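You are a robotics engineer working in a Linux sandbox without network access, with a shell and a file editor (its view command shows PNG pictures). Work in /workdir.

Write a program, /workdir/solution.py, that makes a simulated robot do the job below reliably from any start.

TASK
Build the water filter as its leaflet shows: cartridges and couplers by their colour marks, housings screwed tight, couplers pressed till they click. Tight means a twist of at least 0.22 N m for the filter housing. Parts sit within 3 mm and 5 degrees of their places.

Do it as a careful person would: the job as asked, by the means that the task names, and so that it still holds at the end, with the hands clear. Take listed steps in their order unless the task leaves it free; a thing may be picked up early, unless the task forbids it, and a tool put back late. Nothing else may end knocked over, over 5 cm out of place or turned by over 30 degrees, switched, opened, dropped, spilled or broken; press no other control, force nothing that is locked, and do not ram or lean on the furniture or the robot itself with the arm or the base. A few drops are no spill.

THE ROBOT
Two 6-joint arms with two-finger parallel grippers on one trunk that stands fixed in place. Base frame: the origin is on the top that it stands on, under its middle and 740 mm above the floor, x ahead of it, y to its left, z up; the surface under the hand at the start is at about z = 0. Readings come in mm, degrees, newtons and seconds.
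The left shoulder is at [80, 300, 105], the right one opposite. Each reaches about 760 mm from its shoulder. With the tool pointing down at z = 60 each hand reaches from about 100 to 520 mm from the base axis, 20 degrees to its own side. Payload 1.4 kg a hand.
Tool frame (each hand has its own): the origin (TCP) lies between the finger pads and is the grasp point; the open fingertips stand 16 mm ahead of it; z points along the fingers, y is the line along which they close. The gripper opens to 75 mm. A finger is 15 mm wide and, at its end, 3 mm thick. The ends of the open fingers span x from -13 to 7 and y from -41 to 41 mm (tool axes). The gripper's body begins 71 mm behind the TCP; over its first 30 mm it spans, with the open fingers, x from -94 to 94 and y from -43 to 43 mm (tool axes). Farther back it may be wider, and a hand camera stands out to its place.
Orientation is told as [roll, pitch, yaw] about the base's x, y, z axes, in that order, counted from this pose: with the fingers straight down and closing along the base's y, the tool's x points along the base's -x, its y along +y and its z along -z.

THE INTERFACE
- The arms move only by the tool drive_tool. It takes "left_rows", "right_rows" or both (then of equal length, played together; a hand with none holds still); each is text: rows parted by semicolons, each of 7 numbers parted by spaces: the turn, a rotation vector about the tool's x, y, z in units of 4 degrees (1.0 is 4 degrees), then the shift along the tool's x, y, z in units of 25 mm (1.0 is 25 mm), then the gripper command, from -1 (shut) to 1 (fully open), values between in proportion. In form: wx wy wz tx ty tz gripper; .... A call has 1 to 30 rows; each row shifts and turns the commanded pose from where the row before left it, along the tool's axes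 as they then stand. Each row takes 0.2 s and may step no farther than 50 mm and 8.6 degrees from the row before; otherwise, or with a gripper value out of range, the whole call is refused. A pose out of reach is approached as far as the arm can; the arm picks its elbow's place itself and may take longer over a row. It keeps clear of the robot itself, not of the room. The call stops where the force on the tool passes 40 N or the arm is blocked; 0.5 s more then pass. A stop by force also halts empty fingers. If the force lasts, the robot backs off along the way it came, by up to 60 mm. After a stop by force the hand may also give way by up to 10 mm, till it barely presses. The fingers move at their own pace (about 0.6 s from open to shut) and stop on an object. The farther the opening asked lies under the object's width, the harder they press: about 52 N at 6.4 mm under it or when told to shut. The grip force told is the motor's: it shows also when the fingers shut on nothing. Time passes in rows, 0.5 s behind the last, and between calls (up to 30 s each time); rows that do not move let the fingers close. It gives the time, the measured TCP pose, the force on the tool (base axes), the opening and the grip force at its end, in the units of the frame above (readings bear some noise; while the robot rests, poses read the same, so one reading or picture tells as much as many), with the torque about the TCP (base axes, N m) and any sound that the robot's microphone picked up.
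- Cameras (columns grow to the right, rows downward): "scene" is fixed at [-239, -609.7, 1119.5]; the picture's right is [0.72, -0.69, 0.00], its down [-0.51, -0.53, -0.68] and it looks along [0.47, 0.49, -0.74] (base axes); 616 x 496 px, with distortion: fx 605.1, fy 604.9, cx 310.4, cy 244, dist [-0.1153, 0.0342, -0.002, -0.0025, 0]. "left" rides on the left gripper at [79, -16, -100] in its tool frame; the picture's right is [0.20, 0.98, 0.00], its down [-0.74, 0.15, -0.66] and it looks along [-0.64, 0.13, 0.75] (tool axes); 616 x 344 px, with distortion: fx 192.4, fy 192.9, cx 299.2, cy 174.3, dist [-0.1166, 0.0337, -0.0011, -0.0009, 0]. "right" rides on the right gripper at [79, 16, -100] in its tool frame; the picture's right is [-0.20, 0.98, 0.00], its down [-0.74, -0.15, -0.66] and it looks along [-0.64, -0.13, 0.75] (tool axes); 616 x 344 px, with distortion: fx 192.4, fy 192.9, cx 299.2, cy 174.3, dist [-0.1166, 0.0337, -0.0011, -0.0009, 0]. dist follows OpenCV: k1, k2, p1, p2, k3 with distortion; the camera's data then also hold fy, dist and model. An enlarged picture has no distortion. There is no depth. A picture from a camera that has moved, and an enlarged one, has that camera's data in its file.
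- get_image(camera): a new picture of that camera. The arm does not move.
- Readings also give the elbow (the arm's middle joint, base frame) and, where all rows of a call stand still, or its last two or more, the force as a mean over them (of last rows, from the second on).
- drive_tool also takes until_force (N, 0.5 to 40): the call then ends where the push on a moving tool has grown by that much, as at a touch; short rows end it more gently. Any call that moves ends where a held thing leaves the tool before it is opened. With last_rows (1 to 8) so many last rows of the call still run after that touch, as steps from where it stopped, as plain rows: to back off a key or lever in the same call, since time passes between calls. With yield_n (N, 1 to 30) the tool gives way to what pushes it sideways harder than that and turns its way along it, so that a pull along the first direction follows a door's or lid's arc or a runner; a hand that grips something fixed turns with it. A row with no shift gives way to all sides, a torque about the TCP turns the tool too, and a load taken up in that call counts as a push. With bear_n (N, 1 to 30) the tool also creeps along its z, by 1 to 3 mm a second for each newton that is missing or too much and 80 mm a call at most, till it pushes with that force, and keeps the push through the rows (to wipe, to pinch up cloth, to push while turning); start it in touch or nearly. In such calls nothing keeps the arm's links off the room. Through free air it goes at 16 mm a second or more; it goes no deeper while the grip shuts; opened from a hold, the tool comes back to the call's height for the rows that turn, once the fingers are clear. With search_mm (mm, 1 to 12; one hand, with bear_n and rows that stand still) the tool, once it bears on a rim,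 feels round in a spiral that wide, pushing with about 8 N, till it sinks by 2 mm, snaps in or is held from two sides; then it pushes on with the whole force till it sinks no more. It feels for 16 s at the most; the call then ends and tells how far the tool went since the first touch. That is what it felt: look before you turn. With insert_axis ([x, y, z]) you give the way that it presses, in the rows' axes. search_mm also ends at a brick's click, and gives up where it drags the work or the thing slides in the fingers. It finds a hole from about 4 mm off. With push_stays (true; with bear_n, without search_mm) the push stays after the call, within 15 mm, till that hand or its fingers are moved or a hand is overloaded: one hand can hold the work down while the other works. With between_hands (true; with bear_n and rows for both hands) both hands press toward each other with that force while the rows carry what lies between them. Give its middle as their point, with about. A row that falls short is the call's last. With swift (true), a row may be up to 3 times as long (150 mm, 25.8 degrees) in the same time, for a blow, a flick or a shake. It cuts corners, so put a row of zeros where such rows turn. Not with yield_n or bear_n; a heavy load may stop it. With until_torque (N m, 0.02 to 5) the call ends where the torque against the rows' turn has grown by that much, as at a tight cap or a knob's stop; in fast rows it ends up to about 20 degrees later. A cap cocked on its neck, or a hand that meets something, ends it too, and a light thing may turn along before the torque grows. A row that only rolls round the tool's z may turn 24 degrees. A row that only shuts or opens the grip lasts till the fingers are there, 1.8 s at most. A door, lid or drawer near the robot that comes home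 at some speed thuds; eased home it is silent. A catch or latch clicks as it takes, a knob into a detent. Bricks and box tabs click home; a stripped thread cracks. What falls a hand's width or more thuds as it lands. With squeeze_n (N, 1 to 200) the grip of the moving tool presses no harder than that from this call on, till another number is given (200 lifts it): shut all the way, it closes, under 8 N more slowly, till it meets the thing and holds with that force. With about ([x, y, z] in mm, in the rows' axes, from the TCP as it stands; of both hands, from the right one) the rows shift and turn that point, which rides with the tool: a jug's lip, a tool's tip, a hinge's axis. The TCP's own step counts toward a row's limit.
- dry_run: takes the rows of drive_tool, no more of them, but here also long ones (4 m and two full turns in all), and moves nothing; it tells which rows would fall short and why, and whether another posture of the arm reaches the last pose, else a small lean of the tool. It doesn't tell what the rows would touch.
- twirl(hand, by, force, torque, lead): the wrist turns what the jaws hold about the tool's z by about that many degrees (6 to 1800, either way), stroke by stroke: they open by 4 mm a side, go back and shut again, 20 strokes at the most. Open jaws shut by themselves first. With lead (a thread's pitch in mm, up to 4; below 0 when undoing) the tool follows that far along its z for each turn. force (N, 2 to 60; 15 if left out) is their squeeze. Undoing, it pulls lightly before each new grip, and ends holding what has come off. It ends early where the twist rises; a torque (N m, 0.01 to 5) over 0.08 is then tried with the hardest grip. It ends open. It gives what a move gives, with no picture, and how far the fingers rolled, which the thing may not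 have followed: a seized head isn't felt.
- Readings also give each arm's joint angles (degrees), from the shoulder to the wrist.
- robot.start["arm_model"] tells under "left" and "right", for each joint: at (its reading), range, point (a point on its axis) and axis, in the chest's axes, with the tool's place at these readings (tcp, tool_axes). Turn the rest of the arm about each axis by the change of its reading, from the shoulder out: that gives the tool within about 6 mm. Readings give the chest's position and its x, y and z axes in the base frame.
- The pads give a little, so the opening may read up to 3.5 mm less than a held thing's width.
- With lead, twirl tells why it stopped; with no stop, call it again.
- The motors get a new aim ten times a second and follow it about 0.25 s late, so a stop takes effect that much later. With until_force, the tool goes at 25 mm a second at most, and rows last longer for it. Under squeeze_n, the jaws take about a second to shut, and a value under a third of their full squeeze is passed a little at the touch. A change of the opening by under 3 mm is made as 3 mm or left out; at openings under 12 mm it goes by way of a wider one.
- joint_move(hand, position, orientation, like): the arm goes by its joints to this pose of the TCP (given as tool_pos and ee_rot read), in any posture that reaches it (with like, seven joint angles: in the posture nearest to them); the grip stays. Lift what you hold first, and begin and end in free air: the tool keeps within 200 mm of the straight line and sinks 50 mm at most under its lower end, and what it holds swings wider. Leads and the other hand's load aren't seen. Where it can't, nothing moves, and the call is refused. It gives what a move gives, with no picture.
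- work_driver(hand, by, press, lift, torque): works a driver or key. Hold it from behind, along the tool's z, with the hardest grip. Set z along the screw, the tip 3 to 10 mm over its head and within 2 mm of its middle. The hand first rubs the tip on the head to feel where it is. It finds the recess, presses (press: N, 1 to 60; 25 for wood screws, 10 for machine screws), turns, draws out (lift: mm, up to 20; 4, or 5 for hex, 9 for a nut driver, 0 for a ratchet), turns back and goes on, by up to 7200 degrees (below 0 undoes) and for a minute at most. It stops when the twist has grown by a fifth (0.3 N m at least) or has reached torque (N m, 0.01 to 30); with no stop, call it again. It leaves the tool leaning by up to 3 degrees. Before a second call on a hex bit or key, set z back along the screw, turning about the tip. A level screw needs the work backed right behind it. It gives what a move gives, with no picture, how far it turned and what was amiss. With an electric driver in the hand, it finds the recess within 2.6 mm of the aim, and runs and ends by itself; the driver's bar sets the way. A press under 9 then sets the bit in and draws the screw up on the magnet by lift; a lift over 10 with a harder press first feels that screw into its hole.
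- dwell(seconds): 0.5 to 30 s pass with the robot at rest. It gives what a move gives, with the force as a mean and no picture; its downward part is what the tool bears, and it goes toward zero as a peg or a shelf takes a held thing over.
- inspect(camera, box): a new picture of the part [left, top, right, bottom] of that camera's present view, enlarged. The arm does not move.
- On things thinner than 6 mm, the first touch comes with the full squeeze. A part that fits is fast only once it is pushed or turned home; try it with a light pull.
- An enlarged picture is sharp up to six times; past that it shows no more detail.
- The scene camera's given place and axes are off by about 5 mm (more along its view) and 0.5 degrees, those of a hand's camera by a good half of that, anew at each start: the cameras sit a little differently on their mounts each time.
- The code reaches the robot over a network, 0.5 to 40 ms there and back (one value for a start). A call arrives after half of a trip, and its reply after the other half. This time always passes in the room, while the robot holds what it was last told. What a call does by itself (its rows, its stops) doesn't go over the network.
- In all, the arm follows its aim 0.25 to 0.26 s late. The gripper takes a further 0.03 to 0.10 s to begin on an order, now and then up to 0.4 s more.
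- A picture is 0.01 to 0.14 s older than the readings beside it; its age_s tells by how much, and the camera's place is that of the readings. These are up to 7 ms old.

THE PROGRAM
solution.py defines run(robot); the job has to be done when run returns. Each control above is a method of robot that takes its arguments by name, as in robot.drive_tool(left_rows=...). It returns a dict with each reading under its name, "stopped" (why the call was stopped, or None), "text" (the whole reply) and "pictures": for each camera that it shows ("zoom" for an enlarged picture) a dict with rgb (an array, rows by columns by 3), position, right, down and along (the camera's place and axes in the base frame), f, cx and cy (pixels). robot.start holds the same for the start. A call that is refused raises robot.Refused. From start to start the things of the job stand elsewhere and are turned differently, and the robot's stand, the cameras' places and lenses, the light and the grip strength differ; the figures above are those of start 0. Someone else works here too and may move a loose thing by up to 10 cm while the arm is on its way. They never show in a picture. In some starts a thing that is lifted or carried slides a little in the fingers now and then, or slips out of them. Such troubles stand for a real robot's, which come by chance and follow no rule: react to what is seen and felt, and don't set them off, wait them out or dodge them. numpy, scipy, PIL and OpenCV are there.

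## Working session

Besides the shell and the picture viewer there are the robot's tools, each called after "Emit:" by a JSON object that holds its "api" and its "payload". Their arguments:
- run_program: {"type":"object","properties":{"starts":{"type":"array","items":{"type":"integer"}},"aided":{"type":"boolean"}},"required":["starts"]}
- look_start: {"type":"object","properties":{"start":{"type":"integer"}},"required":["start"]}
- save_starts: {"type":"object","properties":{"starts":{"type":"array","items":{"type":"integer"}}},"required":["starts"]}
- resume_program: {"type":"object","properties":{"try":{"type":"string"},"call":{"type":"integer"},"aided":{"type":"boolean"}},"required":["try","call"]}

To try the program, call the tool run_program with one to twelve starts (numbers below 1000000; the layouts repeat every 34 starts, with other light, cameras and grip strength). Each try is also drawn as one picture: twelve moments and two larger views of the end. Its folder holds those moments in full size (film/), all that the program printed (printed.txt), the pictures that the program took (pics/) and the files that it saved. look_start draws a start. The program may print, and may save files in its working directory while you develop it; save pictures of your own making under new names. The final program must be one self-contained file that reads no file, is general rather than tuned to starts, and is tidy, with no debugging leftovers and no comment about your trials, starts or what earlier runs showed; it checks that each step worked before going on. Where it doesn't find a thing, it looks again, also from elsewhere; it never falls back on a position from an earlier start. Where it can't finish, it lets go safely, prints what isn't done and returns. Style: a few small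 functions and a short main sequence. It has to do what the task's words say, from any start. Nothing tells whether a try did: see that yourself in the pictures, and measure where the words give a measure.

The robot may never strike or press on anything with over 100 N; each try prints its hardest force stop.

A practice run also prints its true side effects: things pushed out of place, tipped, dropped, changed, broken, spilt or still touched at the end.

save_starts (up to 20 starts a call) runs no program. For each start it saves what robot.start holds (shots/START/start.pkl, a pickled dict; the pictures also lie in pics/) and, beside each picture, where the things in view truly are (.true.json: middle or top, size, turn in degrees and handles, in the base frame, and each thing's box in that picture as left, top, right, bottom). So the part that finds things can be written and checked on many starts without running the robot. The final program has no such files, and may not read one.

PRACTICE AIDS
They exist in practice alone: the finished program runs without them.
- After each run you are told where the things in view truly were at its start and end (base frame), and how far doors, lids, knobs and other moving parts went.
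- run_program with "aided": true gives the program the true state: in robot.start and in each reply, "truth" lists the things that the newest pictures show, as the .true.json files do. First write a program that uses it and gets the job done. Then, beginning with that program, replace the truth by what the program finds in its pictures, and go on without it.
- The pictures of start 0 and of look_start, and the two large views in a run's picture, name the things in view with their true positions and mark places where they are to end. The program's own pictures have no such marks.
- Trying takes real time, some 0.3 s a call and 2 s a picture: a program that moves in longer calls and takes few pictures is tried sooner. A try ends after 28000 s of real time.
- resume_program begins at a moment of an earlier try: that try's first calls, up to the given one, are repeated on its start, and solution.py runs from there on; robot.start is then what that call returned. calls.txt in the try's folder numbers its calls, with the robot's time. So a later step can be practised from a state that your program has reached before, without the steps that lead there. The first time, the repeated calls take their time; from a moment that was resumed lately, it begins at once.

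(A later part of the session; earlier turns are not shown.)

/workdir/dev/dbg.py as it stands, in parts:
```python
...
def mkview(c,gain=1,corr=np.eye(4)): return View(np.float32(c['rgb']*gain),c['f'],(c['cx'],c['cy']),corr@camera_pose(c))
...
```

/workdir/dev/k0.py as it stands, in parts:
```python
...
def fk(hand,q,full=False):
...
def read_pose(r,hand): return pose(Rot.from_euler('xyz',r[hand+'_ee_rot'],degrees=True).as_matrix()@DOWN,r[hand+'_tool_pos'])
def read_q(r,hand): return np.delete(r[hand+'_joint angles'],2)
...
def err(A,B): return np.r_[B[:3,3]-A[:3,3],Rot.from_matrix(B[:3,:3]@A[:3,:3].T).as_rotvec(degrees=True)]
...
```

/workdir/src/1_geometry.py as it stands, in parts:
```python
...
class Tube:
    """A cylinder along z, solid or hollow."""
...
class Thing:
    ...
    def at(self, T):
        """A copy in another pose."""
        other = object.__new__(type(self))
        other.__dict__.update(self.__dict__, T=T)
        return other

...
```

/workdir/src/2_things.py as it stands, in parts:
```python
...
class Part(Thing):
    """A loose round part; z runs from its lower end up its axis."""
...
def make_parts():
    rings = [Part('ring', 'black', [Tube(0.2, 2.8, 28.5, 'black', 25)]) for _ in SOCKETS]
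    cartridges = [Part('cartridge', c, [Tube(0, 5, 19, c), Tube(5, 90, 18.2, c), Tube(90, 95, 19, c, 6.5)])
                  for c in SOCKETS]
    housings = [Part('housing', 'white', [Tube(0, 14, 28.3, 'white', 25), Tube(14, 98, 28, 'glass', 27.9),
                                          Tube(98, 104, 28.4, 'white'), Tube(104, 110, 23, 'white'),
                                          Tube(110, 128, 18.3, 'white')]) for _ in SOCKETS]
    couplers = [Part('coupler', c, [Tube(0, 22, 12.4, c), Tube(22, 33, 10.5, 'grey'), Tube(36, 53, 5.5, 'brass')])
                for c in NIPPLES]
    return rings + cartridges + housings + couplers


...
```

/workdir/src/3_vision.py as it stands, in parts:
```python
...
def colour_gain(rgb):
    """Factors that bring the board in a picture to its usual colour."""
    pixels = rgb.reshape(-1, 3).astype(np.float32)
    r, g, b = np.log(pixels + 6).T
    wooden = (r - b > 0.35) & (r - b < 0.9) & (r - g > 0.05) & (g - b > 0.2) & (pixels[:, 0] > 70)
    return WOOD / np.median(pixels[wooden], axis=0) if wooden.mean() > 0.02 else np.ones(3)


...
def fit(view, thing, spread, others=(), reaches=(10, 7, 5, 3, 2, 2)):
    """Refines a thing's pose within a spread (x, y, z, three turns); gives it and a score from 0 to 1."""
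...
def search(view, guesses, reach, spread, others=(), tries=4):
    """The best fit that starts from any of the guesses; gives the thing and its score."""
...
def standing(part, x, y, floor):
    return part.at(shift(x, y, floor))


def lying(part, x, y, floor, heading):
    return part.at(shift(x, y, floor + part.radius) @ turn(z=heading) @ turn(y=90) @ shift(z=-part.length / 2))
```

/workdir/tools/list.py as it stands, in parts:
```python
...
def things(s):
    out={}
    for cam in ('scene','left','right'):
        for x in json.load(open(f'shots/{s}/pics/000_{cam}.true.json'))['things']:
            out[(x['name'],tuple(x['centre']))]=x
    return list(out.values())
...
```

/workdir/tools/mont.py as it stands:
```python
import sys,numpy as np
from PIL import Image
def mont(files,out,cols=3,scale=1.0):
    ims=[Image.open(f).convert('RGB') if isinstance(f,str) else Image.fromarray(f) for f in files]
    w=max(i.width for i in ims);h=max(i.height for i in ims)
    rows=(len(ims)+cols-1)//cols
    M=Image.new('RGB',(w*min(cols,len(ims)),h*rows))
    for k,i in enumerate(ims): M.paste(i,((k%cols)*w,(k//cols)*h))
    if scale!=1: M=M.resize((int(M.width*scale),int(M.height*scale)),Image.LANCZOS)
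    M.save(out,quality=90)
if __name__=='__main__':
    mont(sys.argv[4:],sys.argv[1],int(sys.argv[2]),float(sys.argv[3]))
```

```bash
cd /workdir; cat src/3_vision.py; cat dev/k0.py; cat dev/dbg.py; cat tools/build.sh
```

```text
# ------------------------------------------------------------------ vision

WOOD = np.array([170.0, 140.0, 96.0])
HUES = {'white': ((.345, .335, .32), .06), 'grey': ((.34, .33, .33), .05), 'wood': ((.42, .345, .235), .065),
        'orange': ((.59, .35, .06), .14), 'brass': ((.55, .385, .065), .14), 'red': ((.72, .15, .13), .22),
        'blue': ((.10, .28, .62), .16), 'steel': ((.25, .335, .415), .08)}


def soft_step(x):
    return 0.5 + 0.5 * np.tanh(x)


def likeness(colour, rgb):
    """How much pixels look like a colour, from 0 to 1."""
    bright = rgb.mean(-1)
    if colour == 'black':
        tint = rgb.max(-1) - rgb.min(-1)
        return soft_step((65 - bright - 1.2 * tint) / 25)
    hue, tolerance = HUES[colour]
    off = norm(rgb / (3 * bright[..., None] + 1) - np.float32(hue), axis=-1)
    level = np.clip((bright - 45) / 170, 0, 1) if colour == 'white' else soft_step((bright - 35) / 12)
    return soft_step((tolerance - off) / (0.4 * tolerance)) * level


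def colour_gain(rgb):
    """Factors that bring the board in a picture to its usual colour."""
    pixels = rgb.reshape(-1, 3).astype(np.float32)
    r, g, b = np.log(pixels + 6).T
    wooden = (r - b > 0.35) & (r - b < 0.9) & (r - g > 0.05) & (g - b > 0.2) & (pixels[:, 0] > 70)
    return WOOD / np.median(pixels[wooden], axis=0) if wooden.mean() > 0.02 else np.ones(3)


def camera_pose(picture):
    axes = np.c_[picture['right'], picture['down'], picture['along']]
    return pose(Rotation.from_matrix(axes).as_matrix(), picture['position'])


class View:
    """A picture without distortion, its camera's pose, and what stands in front."""

    def __init__(self, rgb, f, centre, T, screens=()):
        self.rgb, self.f, self.middle, self.T, self.screens = rgb, f, np.array(centre), T, list(screens)
        self.eye, self.maps = T[:3, 3], {}

    def project(self, points):
        local = (points - self.eye) @ self.T[:3, :3]
        return local[..., :2] / np.maximum(local[..., 2:], 1) * self.f + self.middle

    def ray(self, pixel):
        return self.T[:3, :3] @ np.r_[(pixel - self.middle) / self.f, 1]

    def shows(self, pixels, border=3):
        return ((pixels > border) & (pixels < np.array(self.rgb.shape[1::-1]) - 1 - border)).all(-1)

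    def scale(self, point):
        """mm per pixel at a point."""
        return max((point - self.eye) @ self.T[:3, 2], 30) / self.f

    def shrunk(self, factor):
        if factor > 0.9:
            return self
        rgb = cv2.resize(self.rgb, None, fx=factor, fy=factor, interpolation=cv2.INTER_AREA)
        return View(rgb, self.f * factor, (self.middle + 0.5) * factor - 0.5, self.T, self.screens)

    def edge_maps(self, colour):
        """For 16 outward directions, how well each pixel suits an outline of that colour."""
        if colour not in self.maps:
            like = cv2.GaussianBlur(likeness(colour, self.rgb), (0, 0), 0.7)
            dy, dx = np.gradient(like)
            size = np.hypot(dx, dy) + 1e-6
            maps = [np.maximum(-(dx * c + dy * s) / size, 0) ** 6 * size / (size + 0.05) for c, s, _ in circle(16)]
            self.maps[colour] = np.array([cv2.GaussianBlur(cv2.dilate(m.astype('f4'), np.ones((3, 3))), (0, 0), 0.8)
                                          for m in maps])
        return self.maps[colour]


def outline(view, thing, others=(), step=4):
    """The outline that should be visible: points, pixels, outward normals, colours."""
    eye = apply(inv(thing.T), view.eye)
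    solids = [s for s in thing.solids if s.colour not in (None, 'glass')]
    rows = [s.silhouette(eye, step * norm(eye - s.points.mean(0)) / view.f) for s in solids]
    colours = np.repeat([s.colour for s in solids], [len(r) for r in rows])
    rows, axes = np.vstack(rows), thing.T[:3, :3].T
    points, along, out = apply(thing.T, rows[:, :3]), rows[:, 3:6] @ axes, rows[:, 6:] @ axes
    out = unit(np.cross(along, points - view.eye)) * np.sign((np.cross(along, points - view.eye) * out).sum(1))[:, None]
    pixels = view.project(points)
    normals = unit(view.project(points + 0.01 * along) - pixels)[:, ::-1] * (1, -1)
    normals *= np.sign(((view.project(points + 0.01 * out) - pixels) * normals).sum(1))[:, None]
    keep = view.shows(pixels) & ((points - view.eye) @ view.T[:3, 2] > 20)
    behind = view.eye + 4 * (points + out * max(0.8, 1.5 * view.scale(thing.centre)) - view.eye)
    for other in (thing, *others):
        keep[keep] = ~other.hides(points[keep], view.eye)
        for colour in {s.colour for s in other.solids} & set(colours):
            same = keep & (colours == colour)
            keep[same] = ~other.hides(behind[same], view.eye, colour)
    return points[keep], pixels[keep], normals[keep], colours[keep]


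def match_edges(view, pixels, normals, colours, reach):
    """For each outline pixel: how far off the likeliest edge lies, and its strength."""
    steps = np.arange(-reach - 3, reach + 4)
    probe = pixels[:, None] + normals[:, None] * steps[:, None]
    across = normals[:, None, ::-1] * (1, -1)
    rgb = sum(cv2.remap(view.rgb, np.float32(probe + k * across), None, cv2.INTER_LINEAR,
                        borderMode=cv2.BORDER_REPLICATE) for k in (-1, 0, 1)) / 3
    slope, like = norm(np.gradient(rgb, axis=1), axis=2), np.zeros(rgb.shape[:2])
    for colour in set(colours):
        like[colours == colour] = likeness(colour, rgb[colours == colour])
    before, here, after = slope[:, 2:-4], slope[:, 3:-3], slope[:, 4:-2]
    inside, outside = like[:, 1:-5], like[:, 5:-1]
    strength = here / (here + 4) * np.clip(3 * (inside - outside) / (inside + 0.2), 0, 1)
    strength *= here >= np.maximum(before, after)
    best = np.arange(len(pixels)), (strength * np.exp(-0.5 * (steps[3:-3] / reach) ** 2)).argmax(1)
    bend = before[best] - 2 * here[best] + after[best] - 1e-6
    return steps[3:-3][best[1]] + np.clip(0.5 * (before - after)[best] / bend, -0.5, 0.5), strength[best]


def fit(view, thing, spread, others=(), reaches=(10, 7, 5, 3, 2, 2)):
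    """Refines a thing's pose within a spread (x, y, z, three turns); gives it and a score from 0 to 1."""
    x, centre, start, prior = np.zeros(6), thing.centre, thing.T, 1 / np.square(np.array(spread, float))
    for reach in reaches:
        points, pixels, normals, colours = outline(view, thing, [*others, *view.screens])
        if len(points) < 12:
            return thing, 0
        offsets, strength = match_edges(view, pixels, normals, colours, reach)
        local = apply(inv(thing.T), points)
        for _ in range(3):
            points = apply(thing.T, local)
            now = view.project(points)
            errors = ((now - pixels) * normals).sum(1) - offsets
            depth = (points - view.eye) @ view.T[:3, 2]
            slope = np.c_[normals * view.f, -((now - view.middle) * normals).sum(1)] / depth[:, None] @ view.T[:3, :3].T
            J = np.c_[slope, np.radians(np.cross(points - thing.centre, slope))]
            weights = strength / (1 + (2 * errors / reach) ** 2) ** 2
            x -= np.linalg.solve(J.T * weights @ J + np.diag(prior), J.T @ (weights * errors) + prior * x)
            thing = thing.at(around(centre, twist(x)) @ start)
    return thing, (strength * np.exp(-0.5 * (errors / 1.2) ** 2)).sum() / (len(errors) + 15)


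def slide(view, thing, reach, others=()):
    """Slides a thing level, by up to reach, to where its outline suits best; gives the score and the thing."""
    _, pixels, normals, colours = outline(view, thing, others, max(2, thing.size / view.scale(thing.centre) / 14))
    if len(pixels) < 10:
        return 0, thing
    span = int(reach / view.scale(thing.centre)) + 1
    steps = np.arange(-span, span + 1)
    height, width = view.rgb.shape[:2]
    columns = np.clip(np.rint(pixels[:, :1]).astype(int) + steps, 0, width - 1)
    rows = np.clip(np.rint(pixels[:, 1:]).astype(int) + steps, 0, height - 1)
    ways = np.rint(np.arctan2(normals[:, 1], normals[:, 0]) * 8 / np.pi).astype(int) % 16
    votes = sum(view.edge_maps(c)[w].take(r, 0).take(k, 1) for c, w, r, k in zip(colours, ways, rows, columns))
    row, column = np.unravel_index(votes.argmax(), votes.shape)
    ray = view.ray(view.project(thing.centre) + steps[[column, row]])
    place = view.eye + ray * (thing.centre[2] - view.eye[2]) / min(ray[2], -0.05)
    return votes.max() / (len(pixels) + 8), thing.at(shift(*place - thing.centre) @ thing.T)


def best_slides(view, guesses, reach, others=(), pixel=2.0):
    coarse = view.shrunk(np.median([view.scale(g.centre) for g in guesses]) / pixel)
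    return sorted((slide(coarse, g, reach, others) for g in guesses), key=lambda found: -found[0])


def search(view, guesses, reach, spread, others=(), tries=4):
    """The best fit that starts from any of the guesses; gives the thing and its score."""
    pixel = np.clip(guesses[0].size / 35, 0.9, 2.5)
    starts = best_slides(view, guesses, reach, [*others, *view.screens] if len(guesses) < 10 else (), pixel)[:tries]
    fits = []
    for _, thing in starts:
        coarse = view.shrunk(1.5 * view.scale(thing.centre) / pixel)
        thing, _ = fit(coarse, thing, spread, others, (7, 5, 4, 3))
        fits.append(fit(view, thing, spread, others, (6, 4, 3, 2, 2)))
    return max(fits, key=lambda found: found[1])


def standing(part, x, y, floor):
    return part.at(shift(x, y, floor))


def lying(part, x, y, floor, heading):
    return part.at(shift(x, y, floor + part.radius) @ turn(z=heading) @ turn(y=90) @ shift(z=-part.length / 2))


import numpy as np, cv2, pickle, time
from scipy.spatial.transform import Rotation as Rot
SIDE={'left':1,'right':-1}
DOWN=np.diag([-1.,1,-1])
LO=np.array([-148,-88,2,-88,2,-118.]);HI=np.array([173,118,175,88,178,118.])
def rot(v): return Rot.from_rotvec(v,degrees=True).as_matrix()
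def pose(R,p):
    T=np.eye(4);T[:3,:3]=R;T[:3,3]=p;return T
def fk(hand,q,full=False):
    s=SIDE[hand]
    R1=rot([0,0,-s*q[0]]); p1=np.array([60,300*s,105.]); p2=p1+R1@[20,0,0]
    R2=R1@rot([0,q[1],0]); p3=p2+R2@[0,0,264]
    R3=R2@rot([0,q[2],0]); p4=p3+R3@[-60,0,245]
    R4=R3@rot([0,q[3],0]); p5=p4+R4@[0,0,74]
    R5=R4@rot([-s*(q[4]-90),0,0])
    R6=R5@rot([0,0,-s*q[5]])
    T=pose(R6,p5+R6@[44,0,166])
    if full: return T,np.array([p1,p2,p3,p4,p5,p5]),np.array([[0,0,-s],R1[:,1],R1[:,1],R1[:,1],-s*R4[:,0],-s*R5[:,2]])
    return T
def ik(hand,T):
    s=SIDE[hand];R=T[:3,:3]
    w=T[:3,3]-R@[44,0,166]-[60,300*s,105]
    az=np.degrees(np.arctan2(w[1],w[0]))
    L=rot([0,0,-az])@R
    pitch,b,c=Rot.from_matrix(L).as_euler('YXZ',degrees=True)
    pitch%=360
    r=np.hypot(w[0],w[1])-20-74*np.sin(np.radians(pitch)); z=w[2]-74*np.cos(np.radians(pitch))
    l2=np.hypot(60,245); d=np.hypot(r,z)
    ce=(d*d-264**2-l2**2)/(2*264*l2)
    if abs(ce)>1: return None
    e=np.arccos(ce)
    q2=np.degrees(np.arctan2(r,z)-np.arctan2(l2*np.sin(e),264+l2*np.cos(e)))
    q3=np.degrees(e+np.arctan2(60,245))
    q=np.array([-s*az,q2,q3,pitch-q2-q3,90-s*b,-s*c])
    return q if (q>LO).all() and (q<HI).all() else None
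def read_pose(r,hand): return pose(Rot.from_euler('xyz',r[hand+'_ee_rot'],degrees=True).as_matrix()@DOWN,r[hand+'_tool_pos'])
def read_q(r,hand): return np.delete(r[hand+'_joint angles'],2)
def tool(p,az,tilt): return pose(rot([0,0,az])@rot([0,-tilt,0])@DOWN,p)
def proj(c,P):
    d=np.atleast_2d(np.array(P,float))-c['position']
    x,y,z=d@c['right'],d@c['down'],d@c['along']
    x=x/z;y=y/z
    if 'dist' in c:
        k1,k2,p1,p2,_=c['dist'];r=x*x+y*y;g=1+k1*r+k2*r*r
        x,y=x*g+2*p1*x*y+p2*(r+2*x*x),y*g+p1*(r+2*y*y)+2*p2*x*y
    return np.stack([c['f']*x+c['cx'],c.get('fy',c['f'])*y+c['cy']],-1),z
def rows(Ts,grip):
    out=[]
    for A,B in zip(Ts,Ts[1:]):
        D=np.linalg.inv(A)@B
        out.append(' '.join(f'{v:.4f}' for v in [*Rot.from_matrix(D[:3,:3]).as_rotvec(degrees=True)/4,*D[:3,3]/25,grip]))
    return out
def lerp(A,B,n):
    w=Rot.from_matrix(B[:3,:3]@A[:3,:3].T).as_rotvec(degrees=True)
    return [pose(rot(w*t)@A[:3,:3],A[:3,3]*(1-t)+B[:3,3]*t) for t in np.linspace(0,1,n+1)]
def err(A,B): return np.r_[B[:3,3]-A[:3,3],Rot.from_matrix(B[:3,:3]@A[:3,:3].T).as_rotvec(degrees=True)]
np.set_printoptions(precision=2,suppress=True,linewidth=170)
import sys,pickle,glob,time,os
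sys.path+=['/workdir/dev','/workdir/tools']
from lib import *
from mont import mont
np.set_printoptions(precision=2,suppress=True,linewidth=170)
def mkview(c,gain=1,corr=np.eye(4)): return View(np.float32(c['rgb']*gain),c['f'],(c['cx'],c['cy']),corr@camera_pose(c))
def draw(view,things,others=(),txt='',z=1):
    im=cv2.resize(np.clip(view.rgb,0,255).astype('u1'),None,fx=z,fy=z,interpolation=cv2.INTER_CUBIC)
    for t in things:
        p,u,n,c=outline(view,t,[*others,*view.screens])
        if len(u)==0: continue
        d,w=match_edges(view,u,n,c,2)
        for a,b,e in zip(u,w,d): cv2.circle(im,(int((a[0]+.5)*z),int((a[1]+.5)*z)),1,(0,255,0) if b>.3 and abs(e)<1.5 else (255,0,255),-1)
    cv2.putText(im,txt,(4,20),0,.7,(255,255,0),2)
    return im
#!/bin/bash
cd /workdir; cat src/*.py "$@" > solution.py; cat src/*.py > dev/lib.py
```

View /workdir/start0/pics/000_scene.png

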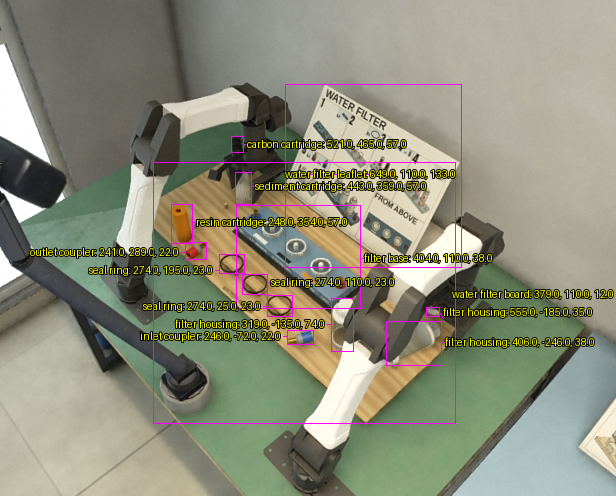

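```bash
cd /workdir; cat dev/b1.py; cat dev/a3.py; cat dev/e4.py; cat tools/list.py; python3 tools/list.py 3; ls pics
```

```text
from dbg import *
parts=make_parts(); K={'filter housing':parts[6],'sediment cartridge':parts[3],'carbon cartridge':parts[4],'resin cartridge':parts[5],'inlet coupler':parts[9],'outlet coupler':parts[10]}
ims=[];out=[]
for f in sorted(glob.glob('runs/008*/log.pkl')):
    sc,truth,tiles,close=pickle.load(open(f,'rb')); g=colour_gain(sc['rgb']); s=''
    for t,c in close:
        if t['name'] not in K: continue
        v=mkview(c,g); p=K[t['name']]; x,y,_=t['centre']; t0=time.time()
        th,score=search(v,[standing(p,x,y,9)]+[lying(p,x,y,9,a) for a in range(0,360,12)],25,(20,20,3,4,4,20))
        s+=f" {p.name[:1]}{p.kind[:3]} {score:.2f} {norm((th.centre-t['centre'])[:2]):.0f} {lean(th.T,np.eye(4))-t['tilt']:.0f};"
        ims.append((score,draw(v,[th],txt=f'{score:.2f}'))); out.append((v,th,score))
    print(f[9:16],s,round(time.time()-t0,1))
pickle.dump(out,open('/tmp/b1.pkl','wb'))
ims.sort(key=lambda a:a[0]); mont([i for s,i in ims[:12]],'pics/a.jpg',4,.7)
import sys; sys.path+=['dev','tools']
from f0 import *
from scipy.optimize import least_squares
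log=pickle.load(open('runs/005_start3/log.pkl','rb')); Ms=pickle.load(open('dev/a2.pkl','rb'))
B=pose(rot([0,0,-90]),[404,10,41])
for hand in SIDE:
    data=[(read_pose(r,h),ik(h,read_pose(r,h)),ik(h,cmd),campose(c),B@inv(M)) for (h,cmd,r,c),M in zip(log,Ms) if h==hand]
    def res(x,use):
        x=x.reshape(-1,6)*np.array(use)[:,None]; out=[]
        for T,q,qc,C,Ct in data:
            s=np.clip((qc-q)/[.3,.6,.6,.6,.6,.6],-1,1)
            P=nudge(x[4])@fk(hand,q+x[0]+x[2]*s+x[3]*(q-[25,5,90,70,85,0])/57)@nudge(x[1])@inv(T)@C
            out.append(err(P,Ct)*[1,1,1,4,4,4])
        return np.r_[np.ravel(out),x.ravel()*.05]
    for use in ([1,0,0,0,0],[1,1,0,0,0],[1,1,1,0,0],[1,1,1,1,0],[1,1,1,1,1]):
        s=least_squares(res,np.zeros(30),args=(use,))
        print(hand,use,'rms',s.fun[:-30].reshape(-1,6).std(0)/[1,1,1,4,4,4])
        if sum(use)>2: print(s.x.reshape(-1,6)[:sum(use)])
def run(robot):
    rng=np.random.default_rng(1)
    r=robot.start
    cmd={h:read_pose(r,h) for h in SIDE}
    def go(Q):
        R={h:rows([cmd[h]]+[fk(h,q) for q in Q],1) for h in SIDE}
        r=robot.drive_tool(**{h+'_rows':';'.join(R[h]) for h in SIDE})
        for h in SIDE: cmd[h]=fk(h,Q[-1])
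        return r
    q=np.array([0,10,75,72,90,0.]); 
    for h in SIDE:
        T=fk(h,q); robot.drive_tool(**{h+'_rows':';'.join(rows(lerp(cmd[h],T,8),1))})
        robot.joint_move(hand=h,position=list(T[:3,3]),orientation=list(Rot.from_matrix(T[:3,:3]@DOWN).as_euler('xyz',degrees=True))); cmd[h]=T
    q0=np.array([5,25,55,68,85,10.]); go(np.linspace(q,q0,20)); q=q0
    band=np.array([.5,1.4,1.2,1.2,1.1,1.0]); out={}
    alt=np.array([1,1,-1,1,1,1])
    def wig(a0,a1,n,hold,sg): return [band*sg*a*(-1)**k*f for k,a in enumerate(np.linspace(a0,a1,n)) for f in hold]
    def ramp(a,n,sg,prof=lambda t:t): return [-band*sg*a*.5,-band*sg*a,-band*sg*a]+[band*sg*(-a+(a+.9)*prof(t)) for t in np.arange(1,n+1)/n]
    ease=lambda t:1-(1-t)**2
    s2=np.array([1,1,1,-1,1,1])
    V={'r3':ramp(2,3,alt),'r6':ramp(2,6,alt),'r12':ramp(2,12,alt),'e6':ramp(2,6,alt,ease),'e12':ramp(2,12,alt,ease),'r6big':ramp(3,6,alt),'r6s2':ramp(2,6,s2),'r3s2':ramp(2,3,s2),'r6same':ramp(2,6,1)}
    for k,W in V.items():
        E={h:[] for h in SIDE}
        for i in range(10):
            q=q0+rng.uniform(-1,1,6)*.6
            try: r=go([q]+[q+w for w in W])
            except robot.Refused: print(k); E={h:np.zeros((2,9)) for h in SIDE}; break
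            for h in SIDE: E[h].append(np.r_[ik(h,read_pose(r,h))-q,err(fk(h,q),read_pose(r,h))[:3]])
        for h in SIDE: out[k,h]=np.array(E[h])
    pickle.dump(out,open('log.pkl','wb'))
import json,glob,sys,os,pickle
def things(s):
    out={}
    for cam in ('scene','left','right'):
        for x in json.load(open(f'shots/{s}/pics/000_{cam}.true.json'))['things']:
            out[(x['name'],tuple(x['centre']))]=x
    return list(out.values())
if __name__=='__main__':
  ab={'filter base':'B','sediment cartridge':'sed','carbon cartridge':'car','resin cartridge':'res','filter housing':'H','inlet coupler':'in','outlet coupler':'out','water filter board':'brd','seal ring':'r'}
  for s in sorted(map(int,os.listdir('shots'))):
    if s<int(sys.argv[1]): continue
    print(s,' '.join(f"{ab[x['name']]}({int(x['centre'][0])},{int(x['centre'][1])},{int(x['centre'][2])}|{int(x['yaw']) if ab[x['name']] in 'B brd H in out' else ''},{x['tilt']})" for x in things(s) if x['name'] in ab and x['name']!='seal ring'))
3 B(404,10,38|-90,0) sed(359,323,57|,0) car(469,375,57|,0) res(177,208,48|,0) H(462,-257,38|85,90) H(372,-357,38|68,90) H(292,-197,38|-14,90) in(194,-185,14|-113,86) out(192,143,14|170,87) brd(379,10,12|-90,0)
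4 B(423,-47,37|-75,2) sed(348,181,57|,0) car(452,285,57|,0) res(215,186,57|,0) H(489,-335,74|-90,0) H(407,-415,38|119,90) H(318,-355,38|122,90) in(176,-221,12|-134,90) out(199,23,14|-140,85) brd(379,-90,12|-90,0)
5 B(394,0,38|-89,0) sed(409,289,57|,0) car(488,360,57|,0) res(254,229,57|,0) H(507,-294,37|71,90) H(398,-354,38|112,90) H(298,-298,38|-31,90) in(167,-200,12|153,90) out(220,134,21|-106,90) brd(369,0,12|-89,0)
6 B(354,60,38|-90,0) sed(343,345,57|,0) car(427,393,57|,0) res(236,288,57|,0) H(398,-165,38|72,90) H(345,-325,37|8,89) H(237,-239,38|-147,90) in(215,-150,21|45,90) out(141,267,14|125,87) brd(329,60,12|-90,0)
7 B(404,10,38|-90,0) sed(451,287,57|,0) car(607,297,18|,90) res(263,232,57|,0) H(531,-267,37|-48,90) H(466,-369,38|141,90) H(339,-283,38|-55,90) out(274,180,36|-90,0) brd(379,10,12|-90,0)
8 B(388,118,38|-89,0) sed(354,353,57|,0) car(404,507,57|,0) res(200,391,57|,0) H(407,-134,38|88,90) H(372,-246,38|-163,90) H(309,-129,74|-89,0) in(228,-88,22|53,90) out(215,291,22|-170,90) brd(363,117,12|-89,0)
9 B(373,52,38|-94,0) sed(385,338,57|,0) car(514,390,57|,0) res(280,270,57|,0) H(459,-197,38|-73,90) H(340,-336,38|-166,90) H(326,-235,38|-26,90) in(215,-119,22|-130,90) out(181,248,12|161,90) brd(379,60,12|-90,0)
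11 B(460,62,37|-96,2) sed(417,285,57|,0) car(531,324,57|,0) res(246,282,57|,0) H(488,-283,38|-105,90) H(354,-314,38|133,90) H(312,-195,74|-90,0) in(283,-128,21|-169,90) brd(371,50,12|-90,0)
12 B(396,-118,38|96,0) sed(429,154,57|,0) car(521,241,57|,0) res(325,203,57|,0) H(489,-335,74|-90,0) H(393,-372,38|102,90) H(235,-357,37|172,90) in(188,-307,12|-137,90) out(161,106,12|24,90) brd(379,-90,12|-90,0)
13 B(377,39,38|-89,0) sed(357,362,57|,0) car(479,380,57|,0) res(243,322,57|,0) H(406,-200,38|7,90) H(380,-276,74|-89,0) H(294,-206,74|-89,0) in(155,-61,12|104,90) brd(352,39,12|-89,0)
14 B(420,46,37|83,0) sed(416,289,57|,0) car(488,400,57|,0) res(322,303,57|,0) H(469,-198,37|62,89) H(380,-351,38|-144,90) H(481,-281,38|62,90) in(181,-100,12|-146,90) out(307,161,21|-56,90) brd(379,10,12|-90,0)
15 B(404,-25,38|-91,0) sed(363,242,57|,0) car(463,347,57|,0) res(220,214,57|,0) H(438,-237,38|3,90) H(337,-363,38|-164,90) H(299,-274,38|173,90) in(172,-225,12|-172,90) out(274,180,36|-90,0) brd(379,10,12|-90,0)
16 B(386,-93,38|-92,0) sed(350,150,57|,0) car(497,252,57|,0) res(234,158,57|,0) H(422,-373,38|34,90) H(383,-506,37|-21,105) H(279,-316,38|-1,90) in(208,-249,21|-100,90) out(199,38,21|40,90) brd(361,-92,12|-92,0)
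17 B(404,10,38|-90,0) sed(389,265,57|,0) car(411,398,57|,0) res(103,121,48|,0) H(551,-254,36|112,87) H(407,-327,38|127,90) H(301,-280,38|161,90) in(253,-187,21|54,90) out(190,84,12|165,90) brd(379,10,12|-90,0)
18 B(384,111,38|-97,0) sed(339,335,57|,0) car(475,467,57|,0) res(242,330,57|,0) H(458,-149,74|-91,0) H(305,-226,38|154,90) H(288,-146,74|-91,0) in(219,-97,22|41,90) out(157,263,12|-146,90) brd(353,98,12|-91,0)
19 B(404,60,38|-90,0) sed(417,350,57|,0) car(481,443,57|,0) res(265,355,57|,0) H(532,-220,38|-85,90) H(356,-292,38|129,90) H(319,-185,74|-90,0) in(258,-98,22|43,90) out(299,232,22|-1,90) brd(379,60,12|-90,0)
20 B(404,110,38|-90,0) sed(462,346,57|,0) car(487,461,57|,0) res(327,342,57|,0) H(503,-152,38|91,90) H(342,-283,37|-85,89) H(288,-146,38|-121,90) in(224,-69,22|-178,90) out(230,255,22|60,90) brd(379,110,12|-90,0)
21 B(481,121,37|-89,0) sed(389,315,57|,0) car(438,423,57|,0) res(313,214,57|,0) H(575,-217,29|5,90) H(490,-299,38|178,90) H(288,-236,38|154,90) in(257,-155,21|-71,90) out(184,162,13|-151,90) brd(379,60,12|-90,0)
22 B(408,15,38|-110,0) sed(384,312,57|,0) car(442,376,57|,0) res(231,305,57|,0) H(537,-261,37|-4,89) H(413,-343,38|-177,90) H(307,-286,38|102,90) in(249,-225,22|60,90) out(177,184,11|-161,95) brd(366,-7,12|-91,0)
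23 B(420,-52,37|-97,0) sed(353,273,57|,0) car(380,393,57|,0) H(563,-253,33|-10,98) H(443,-318,38|84,90) H(288,-286,38|31,90) in(234,-140,21|90,90) out(205,116,19|117,75) brd(379,10,12|-90,0)
24 B(404,110,38|-90,0) sed(411,339,57|,0) car(531,403,57|,0) res(224,322,57|,0) H(434,-126,38|-91,91) H(362,-223,38|-149,90) H(319,-135,74|-90,0) in(302,-55,22|-156,90) out(257,262,22|109,90) brd(379,110,12|-90,0)
25 B(404,160,38|-90,0) sed(420,416,57|,0) car(437,540,57|,0) res(267,437,57|,0) H(489,-85,74|-90,0) H(344,-176,38|-150,90) H(307,-53,38|23,90) in(182,82,12|175,90) out(174,327,12|-163,90) brd(379,160,12|-90,0)
26 B(390,164,38|-90,0) sed(401,394,57|,0) car(592,520,18|,90) res(322,459,57|,0) H(449,-84,38|69,90) H(362,-189,38|77,90) H(294,-115,38|-43,90) in(162,11,12|-120,90) out(213,383,20|87,93) brd(365,164,12|-90,0)
27 B(417,81,38|70,0) sed(344,362,57|,0) car(459,439,57|,0) res(271,330,57|,0) H(470,-140,74|-91,0) H(455,-252,38|-52,90) H(300,-137,74|-91,0) in(193,-83,22|161,90) out(217,267,22|-47,90) brd(365,107,12|-91,0)
28 B(385,172,38|-91,0) sed(451,399,57|,0) car(512,548,57|,0) res(236,439,57|,0) H(508,-115,38|96,90) H(400,-167,38|-138,90) H(302,-81,38|147,90) in(227,36,22|81,90) out(215,355,22|178,90) brd(360,172,12|-91,0)
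29 B(348,59,38|-90,0) sed(333,314,57|,0) car(449,392,57|,0) res(270,330,57|,0) H(492,-226,37|37,89) H(318,-310,38|10,90) H(263,-186,74|-90,0) in(191,-97,22|-92,90) out(156,194,22|100,90) brd(323,59,12|-90,0)
30 B(404,10,38|-90,0) sed(389,265,57|,0) car(506,292,57|,0) res(214,211,57|,0) H(549,-268,36|-102,87) H(403,-374,38|-99,90) H(332,-261,38|10,90) out(198,139,14|-157,86) brd(379,10,12|-90,0)
31 B(414,-2,38|104,0) sed(341,244,57|,0) car(376,369,57|,0) res(251,267,57|,0) H(471,-245,74|-91,0) H(396,-378,38|-79,90) H(264,-266,38|63,90) in(172,-198,13|115,108) out(172,136,11|148,95) brd(365,1,12|-91,0)
32 B(379,101,38|-87,0) sed(372,332,57|,0) car(471,386,57|,0) res(272,291,57|,0) H(459,-162,38|-90,90) H(449,-278,38|-36,90) H(306,-167,38|114,90) in(178,-139,11|168,96) out(210,257,22|-9,90) brd(354,100,12|-87,0)
33 B(438,223,37|90,0) sed(339,488,57|,0) car(557,506,18|,90) H(473,-102,38|155,90) H(315,-194,38|-145,90) H(269,-85,74|-90,0) in(203,4,22|-150,90) out(187,391,22|132,90) brd(329,160,12|-90,0)
a.jpg
b.jpg
m0.jpg
m1.jpg
m2.jpg
m3.jpg
```

View /workdir/pics/a.jpg

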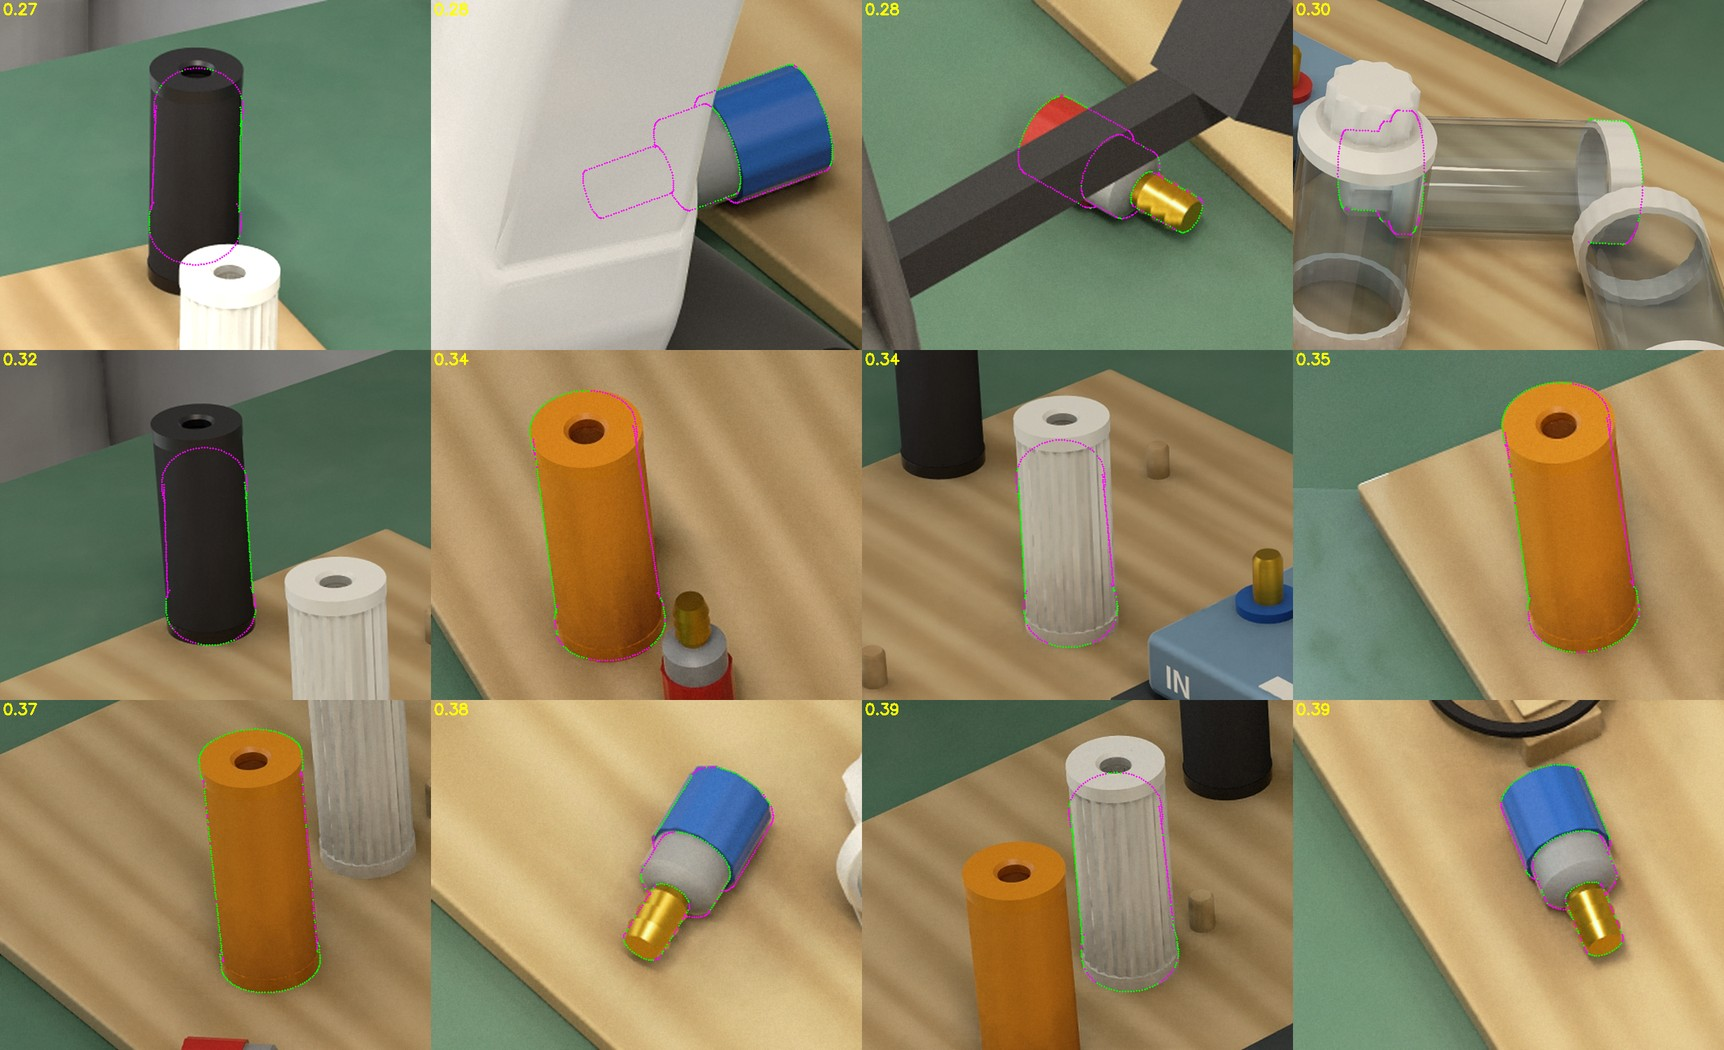

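```bash
cd /workdir; python3 - <<'E'
import sys; sys.path+=['tools']
from list import things
seen=set()
for s in (3,7,11,12):
  for t in things(s):
    if t['name'] not in seen or 'coupler' in t['name']: seen.add(t['name']); print({k:v for k,v in t.items() if k!='box'})
E
cat > dev/b2.py <<'E'
from dbg import *
ims=[]
for f in sorted(glob.glob('runs/008*/log.pkl'))[:4]:
    sc,truth,tiles,close=pickle.load(open(f,'rb'))
    for t,c in close:
        if 'coupler' in t['name']: ims.append(c['rgb'])
mont(ims[:8],'pics/a.jpg',4,.75)
E
python3 dev/b2.py
```

```text
{'name': 'filter base', 'centre': [404.0, 10.0, 38.0], 'size': [336.0, 96.0, 54.0], 'yaw': -90.0, 'tilt': 0, 'foot_top_z': [11.0, 65.0]}
{'name': 'seal ring', 'centre': [274.0, 95.0, 23.0], 'size': [57.0, 57.0, 3.0], 'yaw': -90.0, 'tilt': 0, 'foot_top_z': [21.0, 24.0]}
{'name': 'sediment cartridge', 'centre': [359.0, 323.0, 57.0], 'size': [38.0, 38.0, 95.0], 'yaw': -74.0, 'tilt': 0, 'foot_top_z': [9.0, 104.0]}
{'name': 'carbon cartridge', 'centre': [469.0, 375.0, 57.0], 'size': [38.0, 38.0, 95.0], 'yaw': 55.0, 'tilt': 0, 'foot_top_z': [9.0, 104.0]}
{'name': 'resin cartridge', 'centre': [177.0, 208.0, 48.0], 'size': [38.0, 38.0, 95.0], 'yaw': -174.0, 'tilt': 0, 'foot_top_z': [0.0, 95.0]}
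{'name': 'filter housing', 'centre': [462.0, -257.0, 38.0], 'size': [57.0, 57.0, 129.0], 'yaw': 85.0, 'tilt': 90, 'foot_top_z': [9.0, 66.0]}
{'name': 'inlet coupler', 'centre': [194.0, -185.0, 14.0], 'size': [25.0, 25.0, 53.0], 'yaw': -113.0, 'tilt': 86, 'foot_top_z': [-5.0, 32.0]}
{'name': 'outlet coupler', 'centre': [192.0, 143.0, 14.0], 'size': [25.0, 25.0, 53.0], 'yaw': 170.0, 'tilt': 87, 'foot_top_z': [0.0, 28.0]}
{'name': 'water filter board', 'centre': [379.0, 10.0, 12.0], 'size': [820.0, 336.0, 24.0], 'yaw': -90.0, 'tilt': 0, 'foot_top_z': [0.0, 24.0]}
{'name': 'water filter leaflet', 'centre': [651.0, -26.0, 133.0], 'size': [420.0, 193.0, 265.0], 'yaw': -90.0, 'tilt': 0, 'foot_top_z': [0.0, 265.0]}
{'name': 'outlet coupler', 'centre': [274.0, 180.0, 36.0], 'size': [25.0, 25.0, 53.0], 'yaw': -90.0, 'tilt': 0, 'foot_top_z': [9.0, 62.0]}
{'name': 'inlet coupler', 'centre': [283.0, -128.0, 21.0], 'size': [25.0, 25.0, 53.0], 'yaw': -169.0, 'tilt': 90, 'foot_top_z': [4.0, 37.0]}
{'name': 'inlet coupler', 'centre': [188.0, -307.0, 12.0], 'size': [25.0, 25.0, 53.0], 'yaw': -137.0, 'tilt': 90, 'foot_top_z': [-5.0, 28.0]}
{'name': 'outlet coupler', 'centre': [161.0, 106.0, 12.0], 'size': [25.0, 25.0, 53.0], 'yaw': 24.0, 'tilt': 90, 'foot_top_z': [-5.0, 28.0]}
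```

View /workdir/pics/a.jpg

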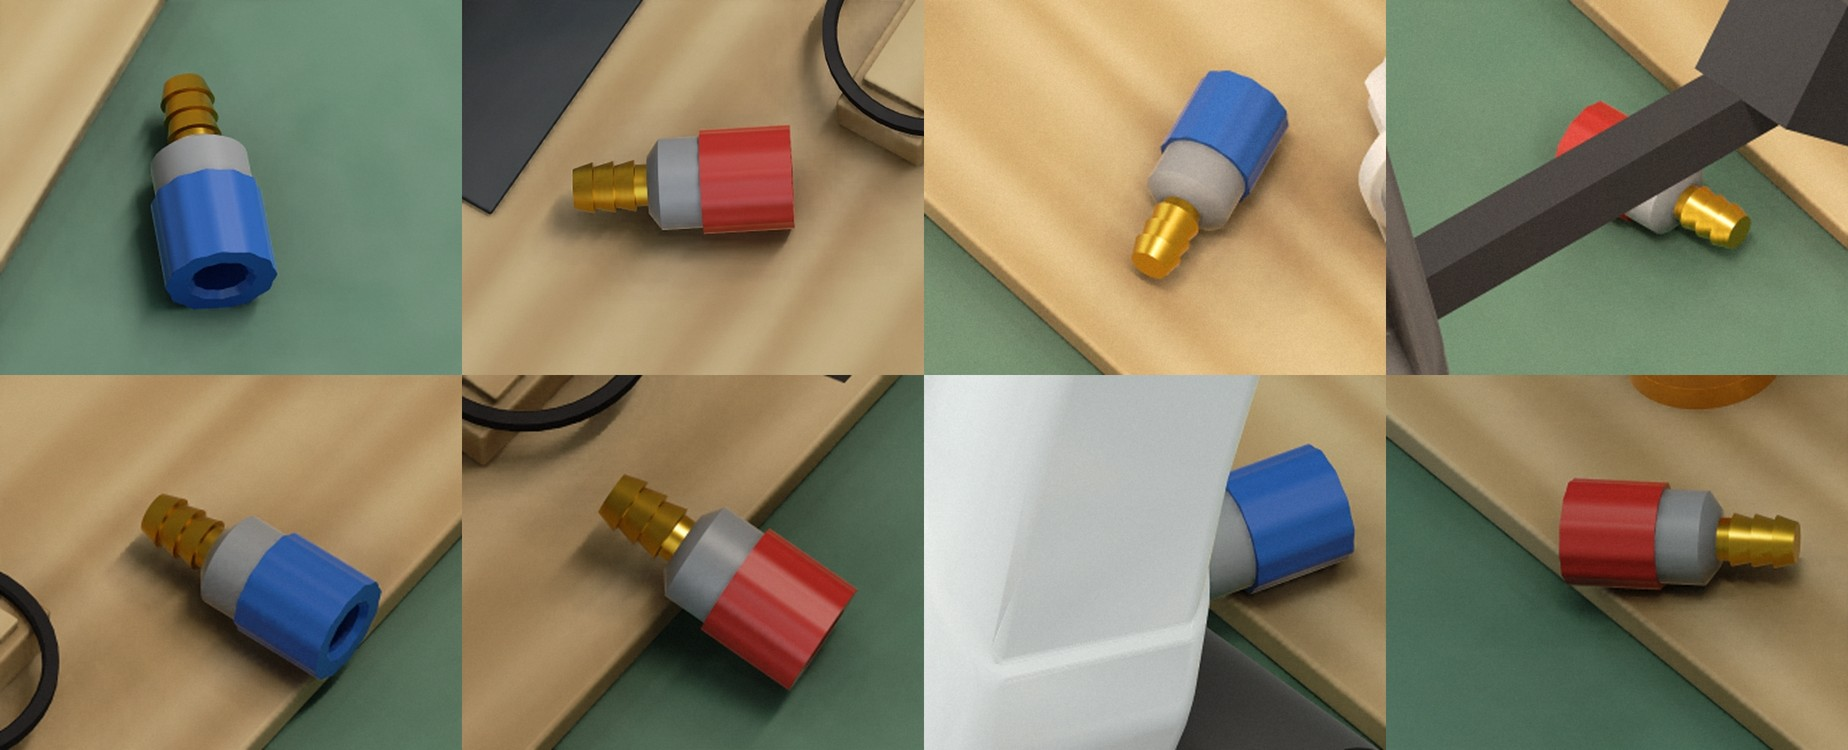

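```bash
cd /workdir; cat > dev/b3.py <<'E'
from dbg import *
def mk(kind,c,d):
    if kind=='cartridge': return Part(kind,c,[Tube(0,d[0],d[1],c),Tube(d[0],95-d[0],d[2],c),Tube(95-d[0],95,d[1],c)])
    if kind=='coupler': return Part(kind,c,[Tube(0,d[0],d[1],c),Tube(d[0],d[2],d[3],'grey'),Tube(d[4],d[6],d[5],'brass')])
    if kind=='housing': return Part(kind,c,[Tube(0,d[0],d[1],c,d[2]),Tube(14,98,28,'glass',27.9),Tube(d[3],d[4],d[5],c),Tube(d[4],d[6],d[7],c),Tube(d[6],d[8],d[9],c)])
D={'cartridge':[5,19,18.6],'coupler':[22,12.4,32,11,36,5.5,53],'housing':[14,28.3,25,98,104,28.4,110,23,128,18.3]}
K={'filter housing':('housing','white'),'sediment cartridge':('cartridge','white'),'carbon cartridge':('cartridge','black'),'resin cartridge':('cartridge','orange'),'inlet coupler':('coupler','blue'),'outlet coupler':('coupler','red')}
data={k:[] for k in D}
for f in sorted(glob.glob('runs/008*/log.pkl')):
    sc,truth,tiles,close=pickle.load(open(f,'rb')); g=colour_gain(sc['rgb'])
    for t,c in close:
        if t['name'] not in K: continue
        k,col=K[t['name']]; v=mkview(c,g); p=mk(k,col,D[k]); x,y,z=t['centre']
        G=[standing(p,x,y,z-p.length/2)] if t['tilt']<10 else [lying(p,x,y,z-p.radius,a) for a in range(0,360,12)]
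        th,score=search(v,G,30,(20,20,8,2,2,20))
        if score>.3: data[k].append([v,col,th.T])
for k in D:
    d=np.array(D[k],float)
    def score(d,keep=False):
        s=[]
        for e in data[k]:
            th,sc=fit(e[0],mk(k,e[1],d).at(e[2]),(20,20,8,2,2,20),(),(4,2,2)); s.append(sc)
            if keep: e[2]=th.T
        return np.mean(s)
    best=score(d,True); print(k,len(data[k]),best)
    for step in (.6,.3,.15):
        for i in range(len(d)):
            for sg in (1,-1):
                while True:
                    e=d.copy(); e[i]+=sg*step; s=score(e)
                    if s>best+.001: d,best=e,s
                    else: break
        best=score(d,True); print(k,d,best,flush=True)
E
time python3 dev/b3.py
```

```text
cartridge 20 0.6793105189863089
cartridge [ 5.6 19.  18.6] 0.6814912582043273
cartridge [ 5.6 19.  18.6] 0.6691361837802379
cartridge [ 5.45 19.   18.45] 0.7177546723517418
coupler 15 0.4839027793405119
coupler [22.  12.4 32.  11.  35.4  4.9 53. ] 0.4954541742562146
coupler [22.  12.4 32.  11.  35.1  4.9 53. ] 0.5023981966721524
coupler [22.   12.25 32.   11.   35.1   4.9  53.  ] 0.5072945594326516
housing 23 0.6005258140118478
housing [ 14.   28.3  25.   98.  104.6  28.4 109.4  23.  128.   18.3] 0.6227890856330326
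housing [ 14.   28.3  25.   98.  104.6  28.7 109.4  23.  128.   18.3] 0.6277619178822215
housing [ 14.    28.45  25.    98.   104.45  28.7  109.4   23.   128.    18.3 ] 0.6413037663644819
real	1m8.434s
user	1m8.180s
sys	0m0.420s
```

```bash
cd /workdir; python3 - <<'E'
import re
s=open('src/2_things.py').read()
s=s.replace("[Tube(0, 5, 19, c), Tube(5, 90, 18.2, c), Tube(90, 95, 19, c, 6.5)]","[Tube(0, 5.5, 19, c), Tube(5.5, 89.5, 18.5, c), Tube(89.5, 95, 19, c)]")
s=s.replace("Tube(0, 14, 28.3, 'white', 25)","Tube(0, 14, 28.4, 'white', 25)").replace("Tube(98, 104, 28.4, 'white'), Tube(104, 110, 23, 'white')","Tube(98, 104.4, 28.6, 'white'), Tube(104.4, 109.5, 23, 'white')").replace("Tube(110, 128, 18.3","Tube(109.5, 128, 18.3")
s=s.replace("[Tube(0, 22, 12.4, c), Tube(22, 33, 10.5, 'grey'), Tube(36, 53, 5.5, 'brass')]","[Tube(0, 22, 12.3, c), Tube(22, 32, 11, 'grey'), Tube(35, 53, 5.1, 'brass')]")
open('src/2_things.py','w').write(s)
E
tools/build.sh; cat > dev/b4.py <<'E'
from dbg import *
import k0
E=[]
for s in range(34):
    if s==10: continue
    r=pickle.load(open(f'shots/{s}/start.pkl','rb'))
    for h in k0.SIDE: E.append(k0.err(k0.fk(h,k0.read_q(r,h)),k0.read_pose(r,h)))
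print(np.abs(E).max(0), r.keys(), r['pictures']['left'].keys())
log,steps=pickle.load(open('runs/007_start3/log.pkl','rb'))
mont([c['rgb'] for T,c in log[-4:]]+[r['pictures'][h]['rgb'] for h in k0.SIDE],'pics/a.jpg',2,1.2)
print([c['f'] for T,c in log[-4:]])
E
python3 dev/b4.py; cat dev/a6.py
```

```text
[0.47 0.53 0.7  0.09 0.12 0.1 ] dict_keys(['stopped', 'text', 'clock', 'left_tool_pos', 'left_ee_rot', 'left_force', 'left_ft_torque', 'left_opening', 'left_grasp_force', 'left_joint angles', 'left_elbow', 'right_tool_pos', 'right_ee_rot', 'right_force', 'right_ft_torque', 'right_opening', 'right_grasp_force', 'right_joint angles', 'right_elbow', 'chest position', 'chest axes', 'pictures', 'arm_model']) dict_keys(['position', 'right', 'down', 'along', 'f', 'cx', 'cy', 'fy', 'dist', 'model', 'age_s', 'rgb'])
[511.9, 511.9, 511.9, 511.9]
import sys,os; sys.path+=['dev','tools']
from f0 import *
from list import things
import itertools
data=[]
for s in sorted(map(int,os.listdir('shots'))):
    d=pickle.load(open(f'shots/{s}/start.pkl','rb')); c=d['pictures']['scene']
    P=np.array([t['centre'] for t in things(s) if any(k in t['name'] for k in ('cartr','housing','coupler','ring'))])
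    uv,_=proj(c,P); 
    if (uv<15).any() or (uv>[600,480]).any(): print('edge',s)
    data.append((c['position'],P))
res=[]
for q in itertools.product((-60,-80,-100,-120,-140),(-60,-45,-30,-15),(100,115,130,145,160),(20,40,60,80)):
    q=np.r_[q,90,0]; A=[]
    for h in SIDE:
        T,P,_=fk(h,q,True); P=np.vstack([P[0]*[1,1,0],P[1:5],T[:3,3]]); A+=[np.linspace(a,b,6) for a,b in zip(P,P[1:])]
    if ap(T,[[0,0,16],[108,0,-112]])[:,2].min()<165: continue
    A=np.vstack(A); n=0
    for e,P in data:
        d=unit(P-e); n+=(np.linalg.norm(np.cross((A-e)[None],d[:,None]),axis=2).min(1)<55).sum()
    res.append((n,list(q),T[:3,3].round(),A.min(0).round()))
res.sort(key=lambda r:r[0])
for r in res[:6]+[r for r in res if r[1][0]==-100][:3]+[r for r in res if r[1][0]==-80][:2]: print(r[0],np.array(r[1]),r[2],r[3])
```

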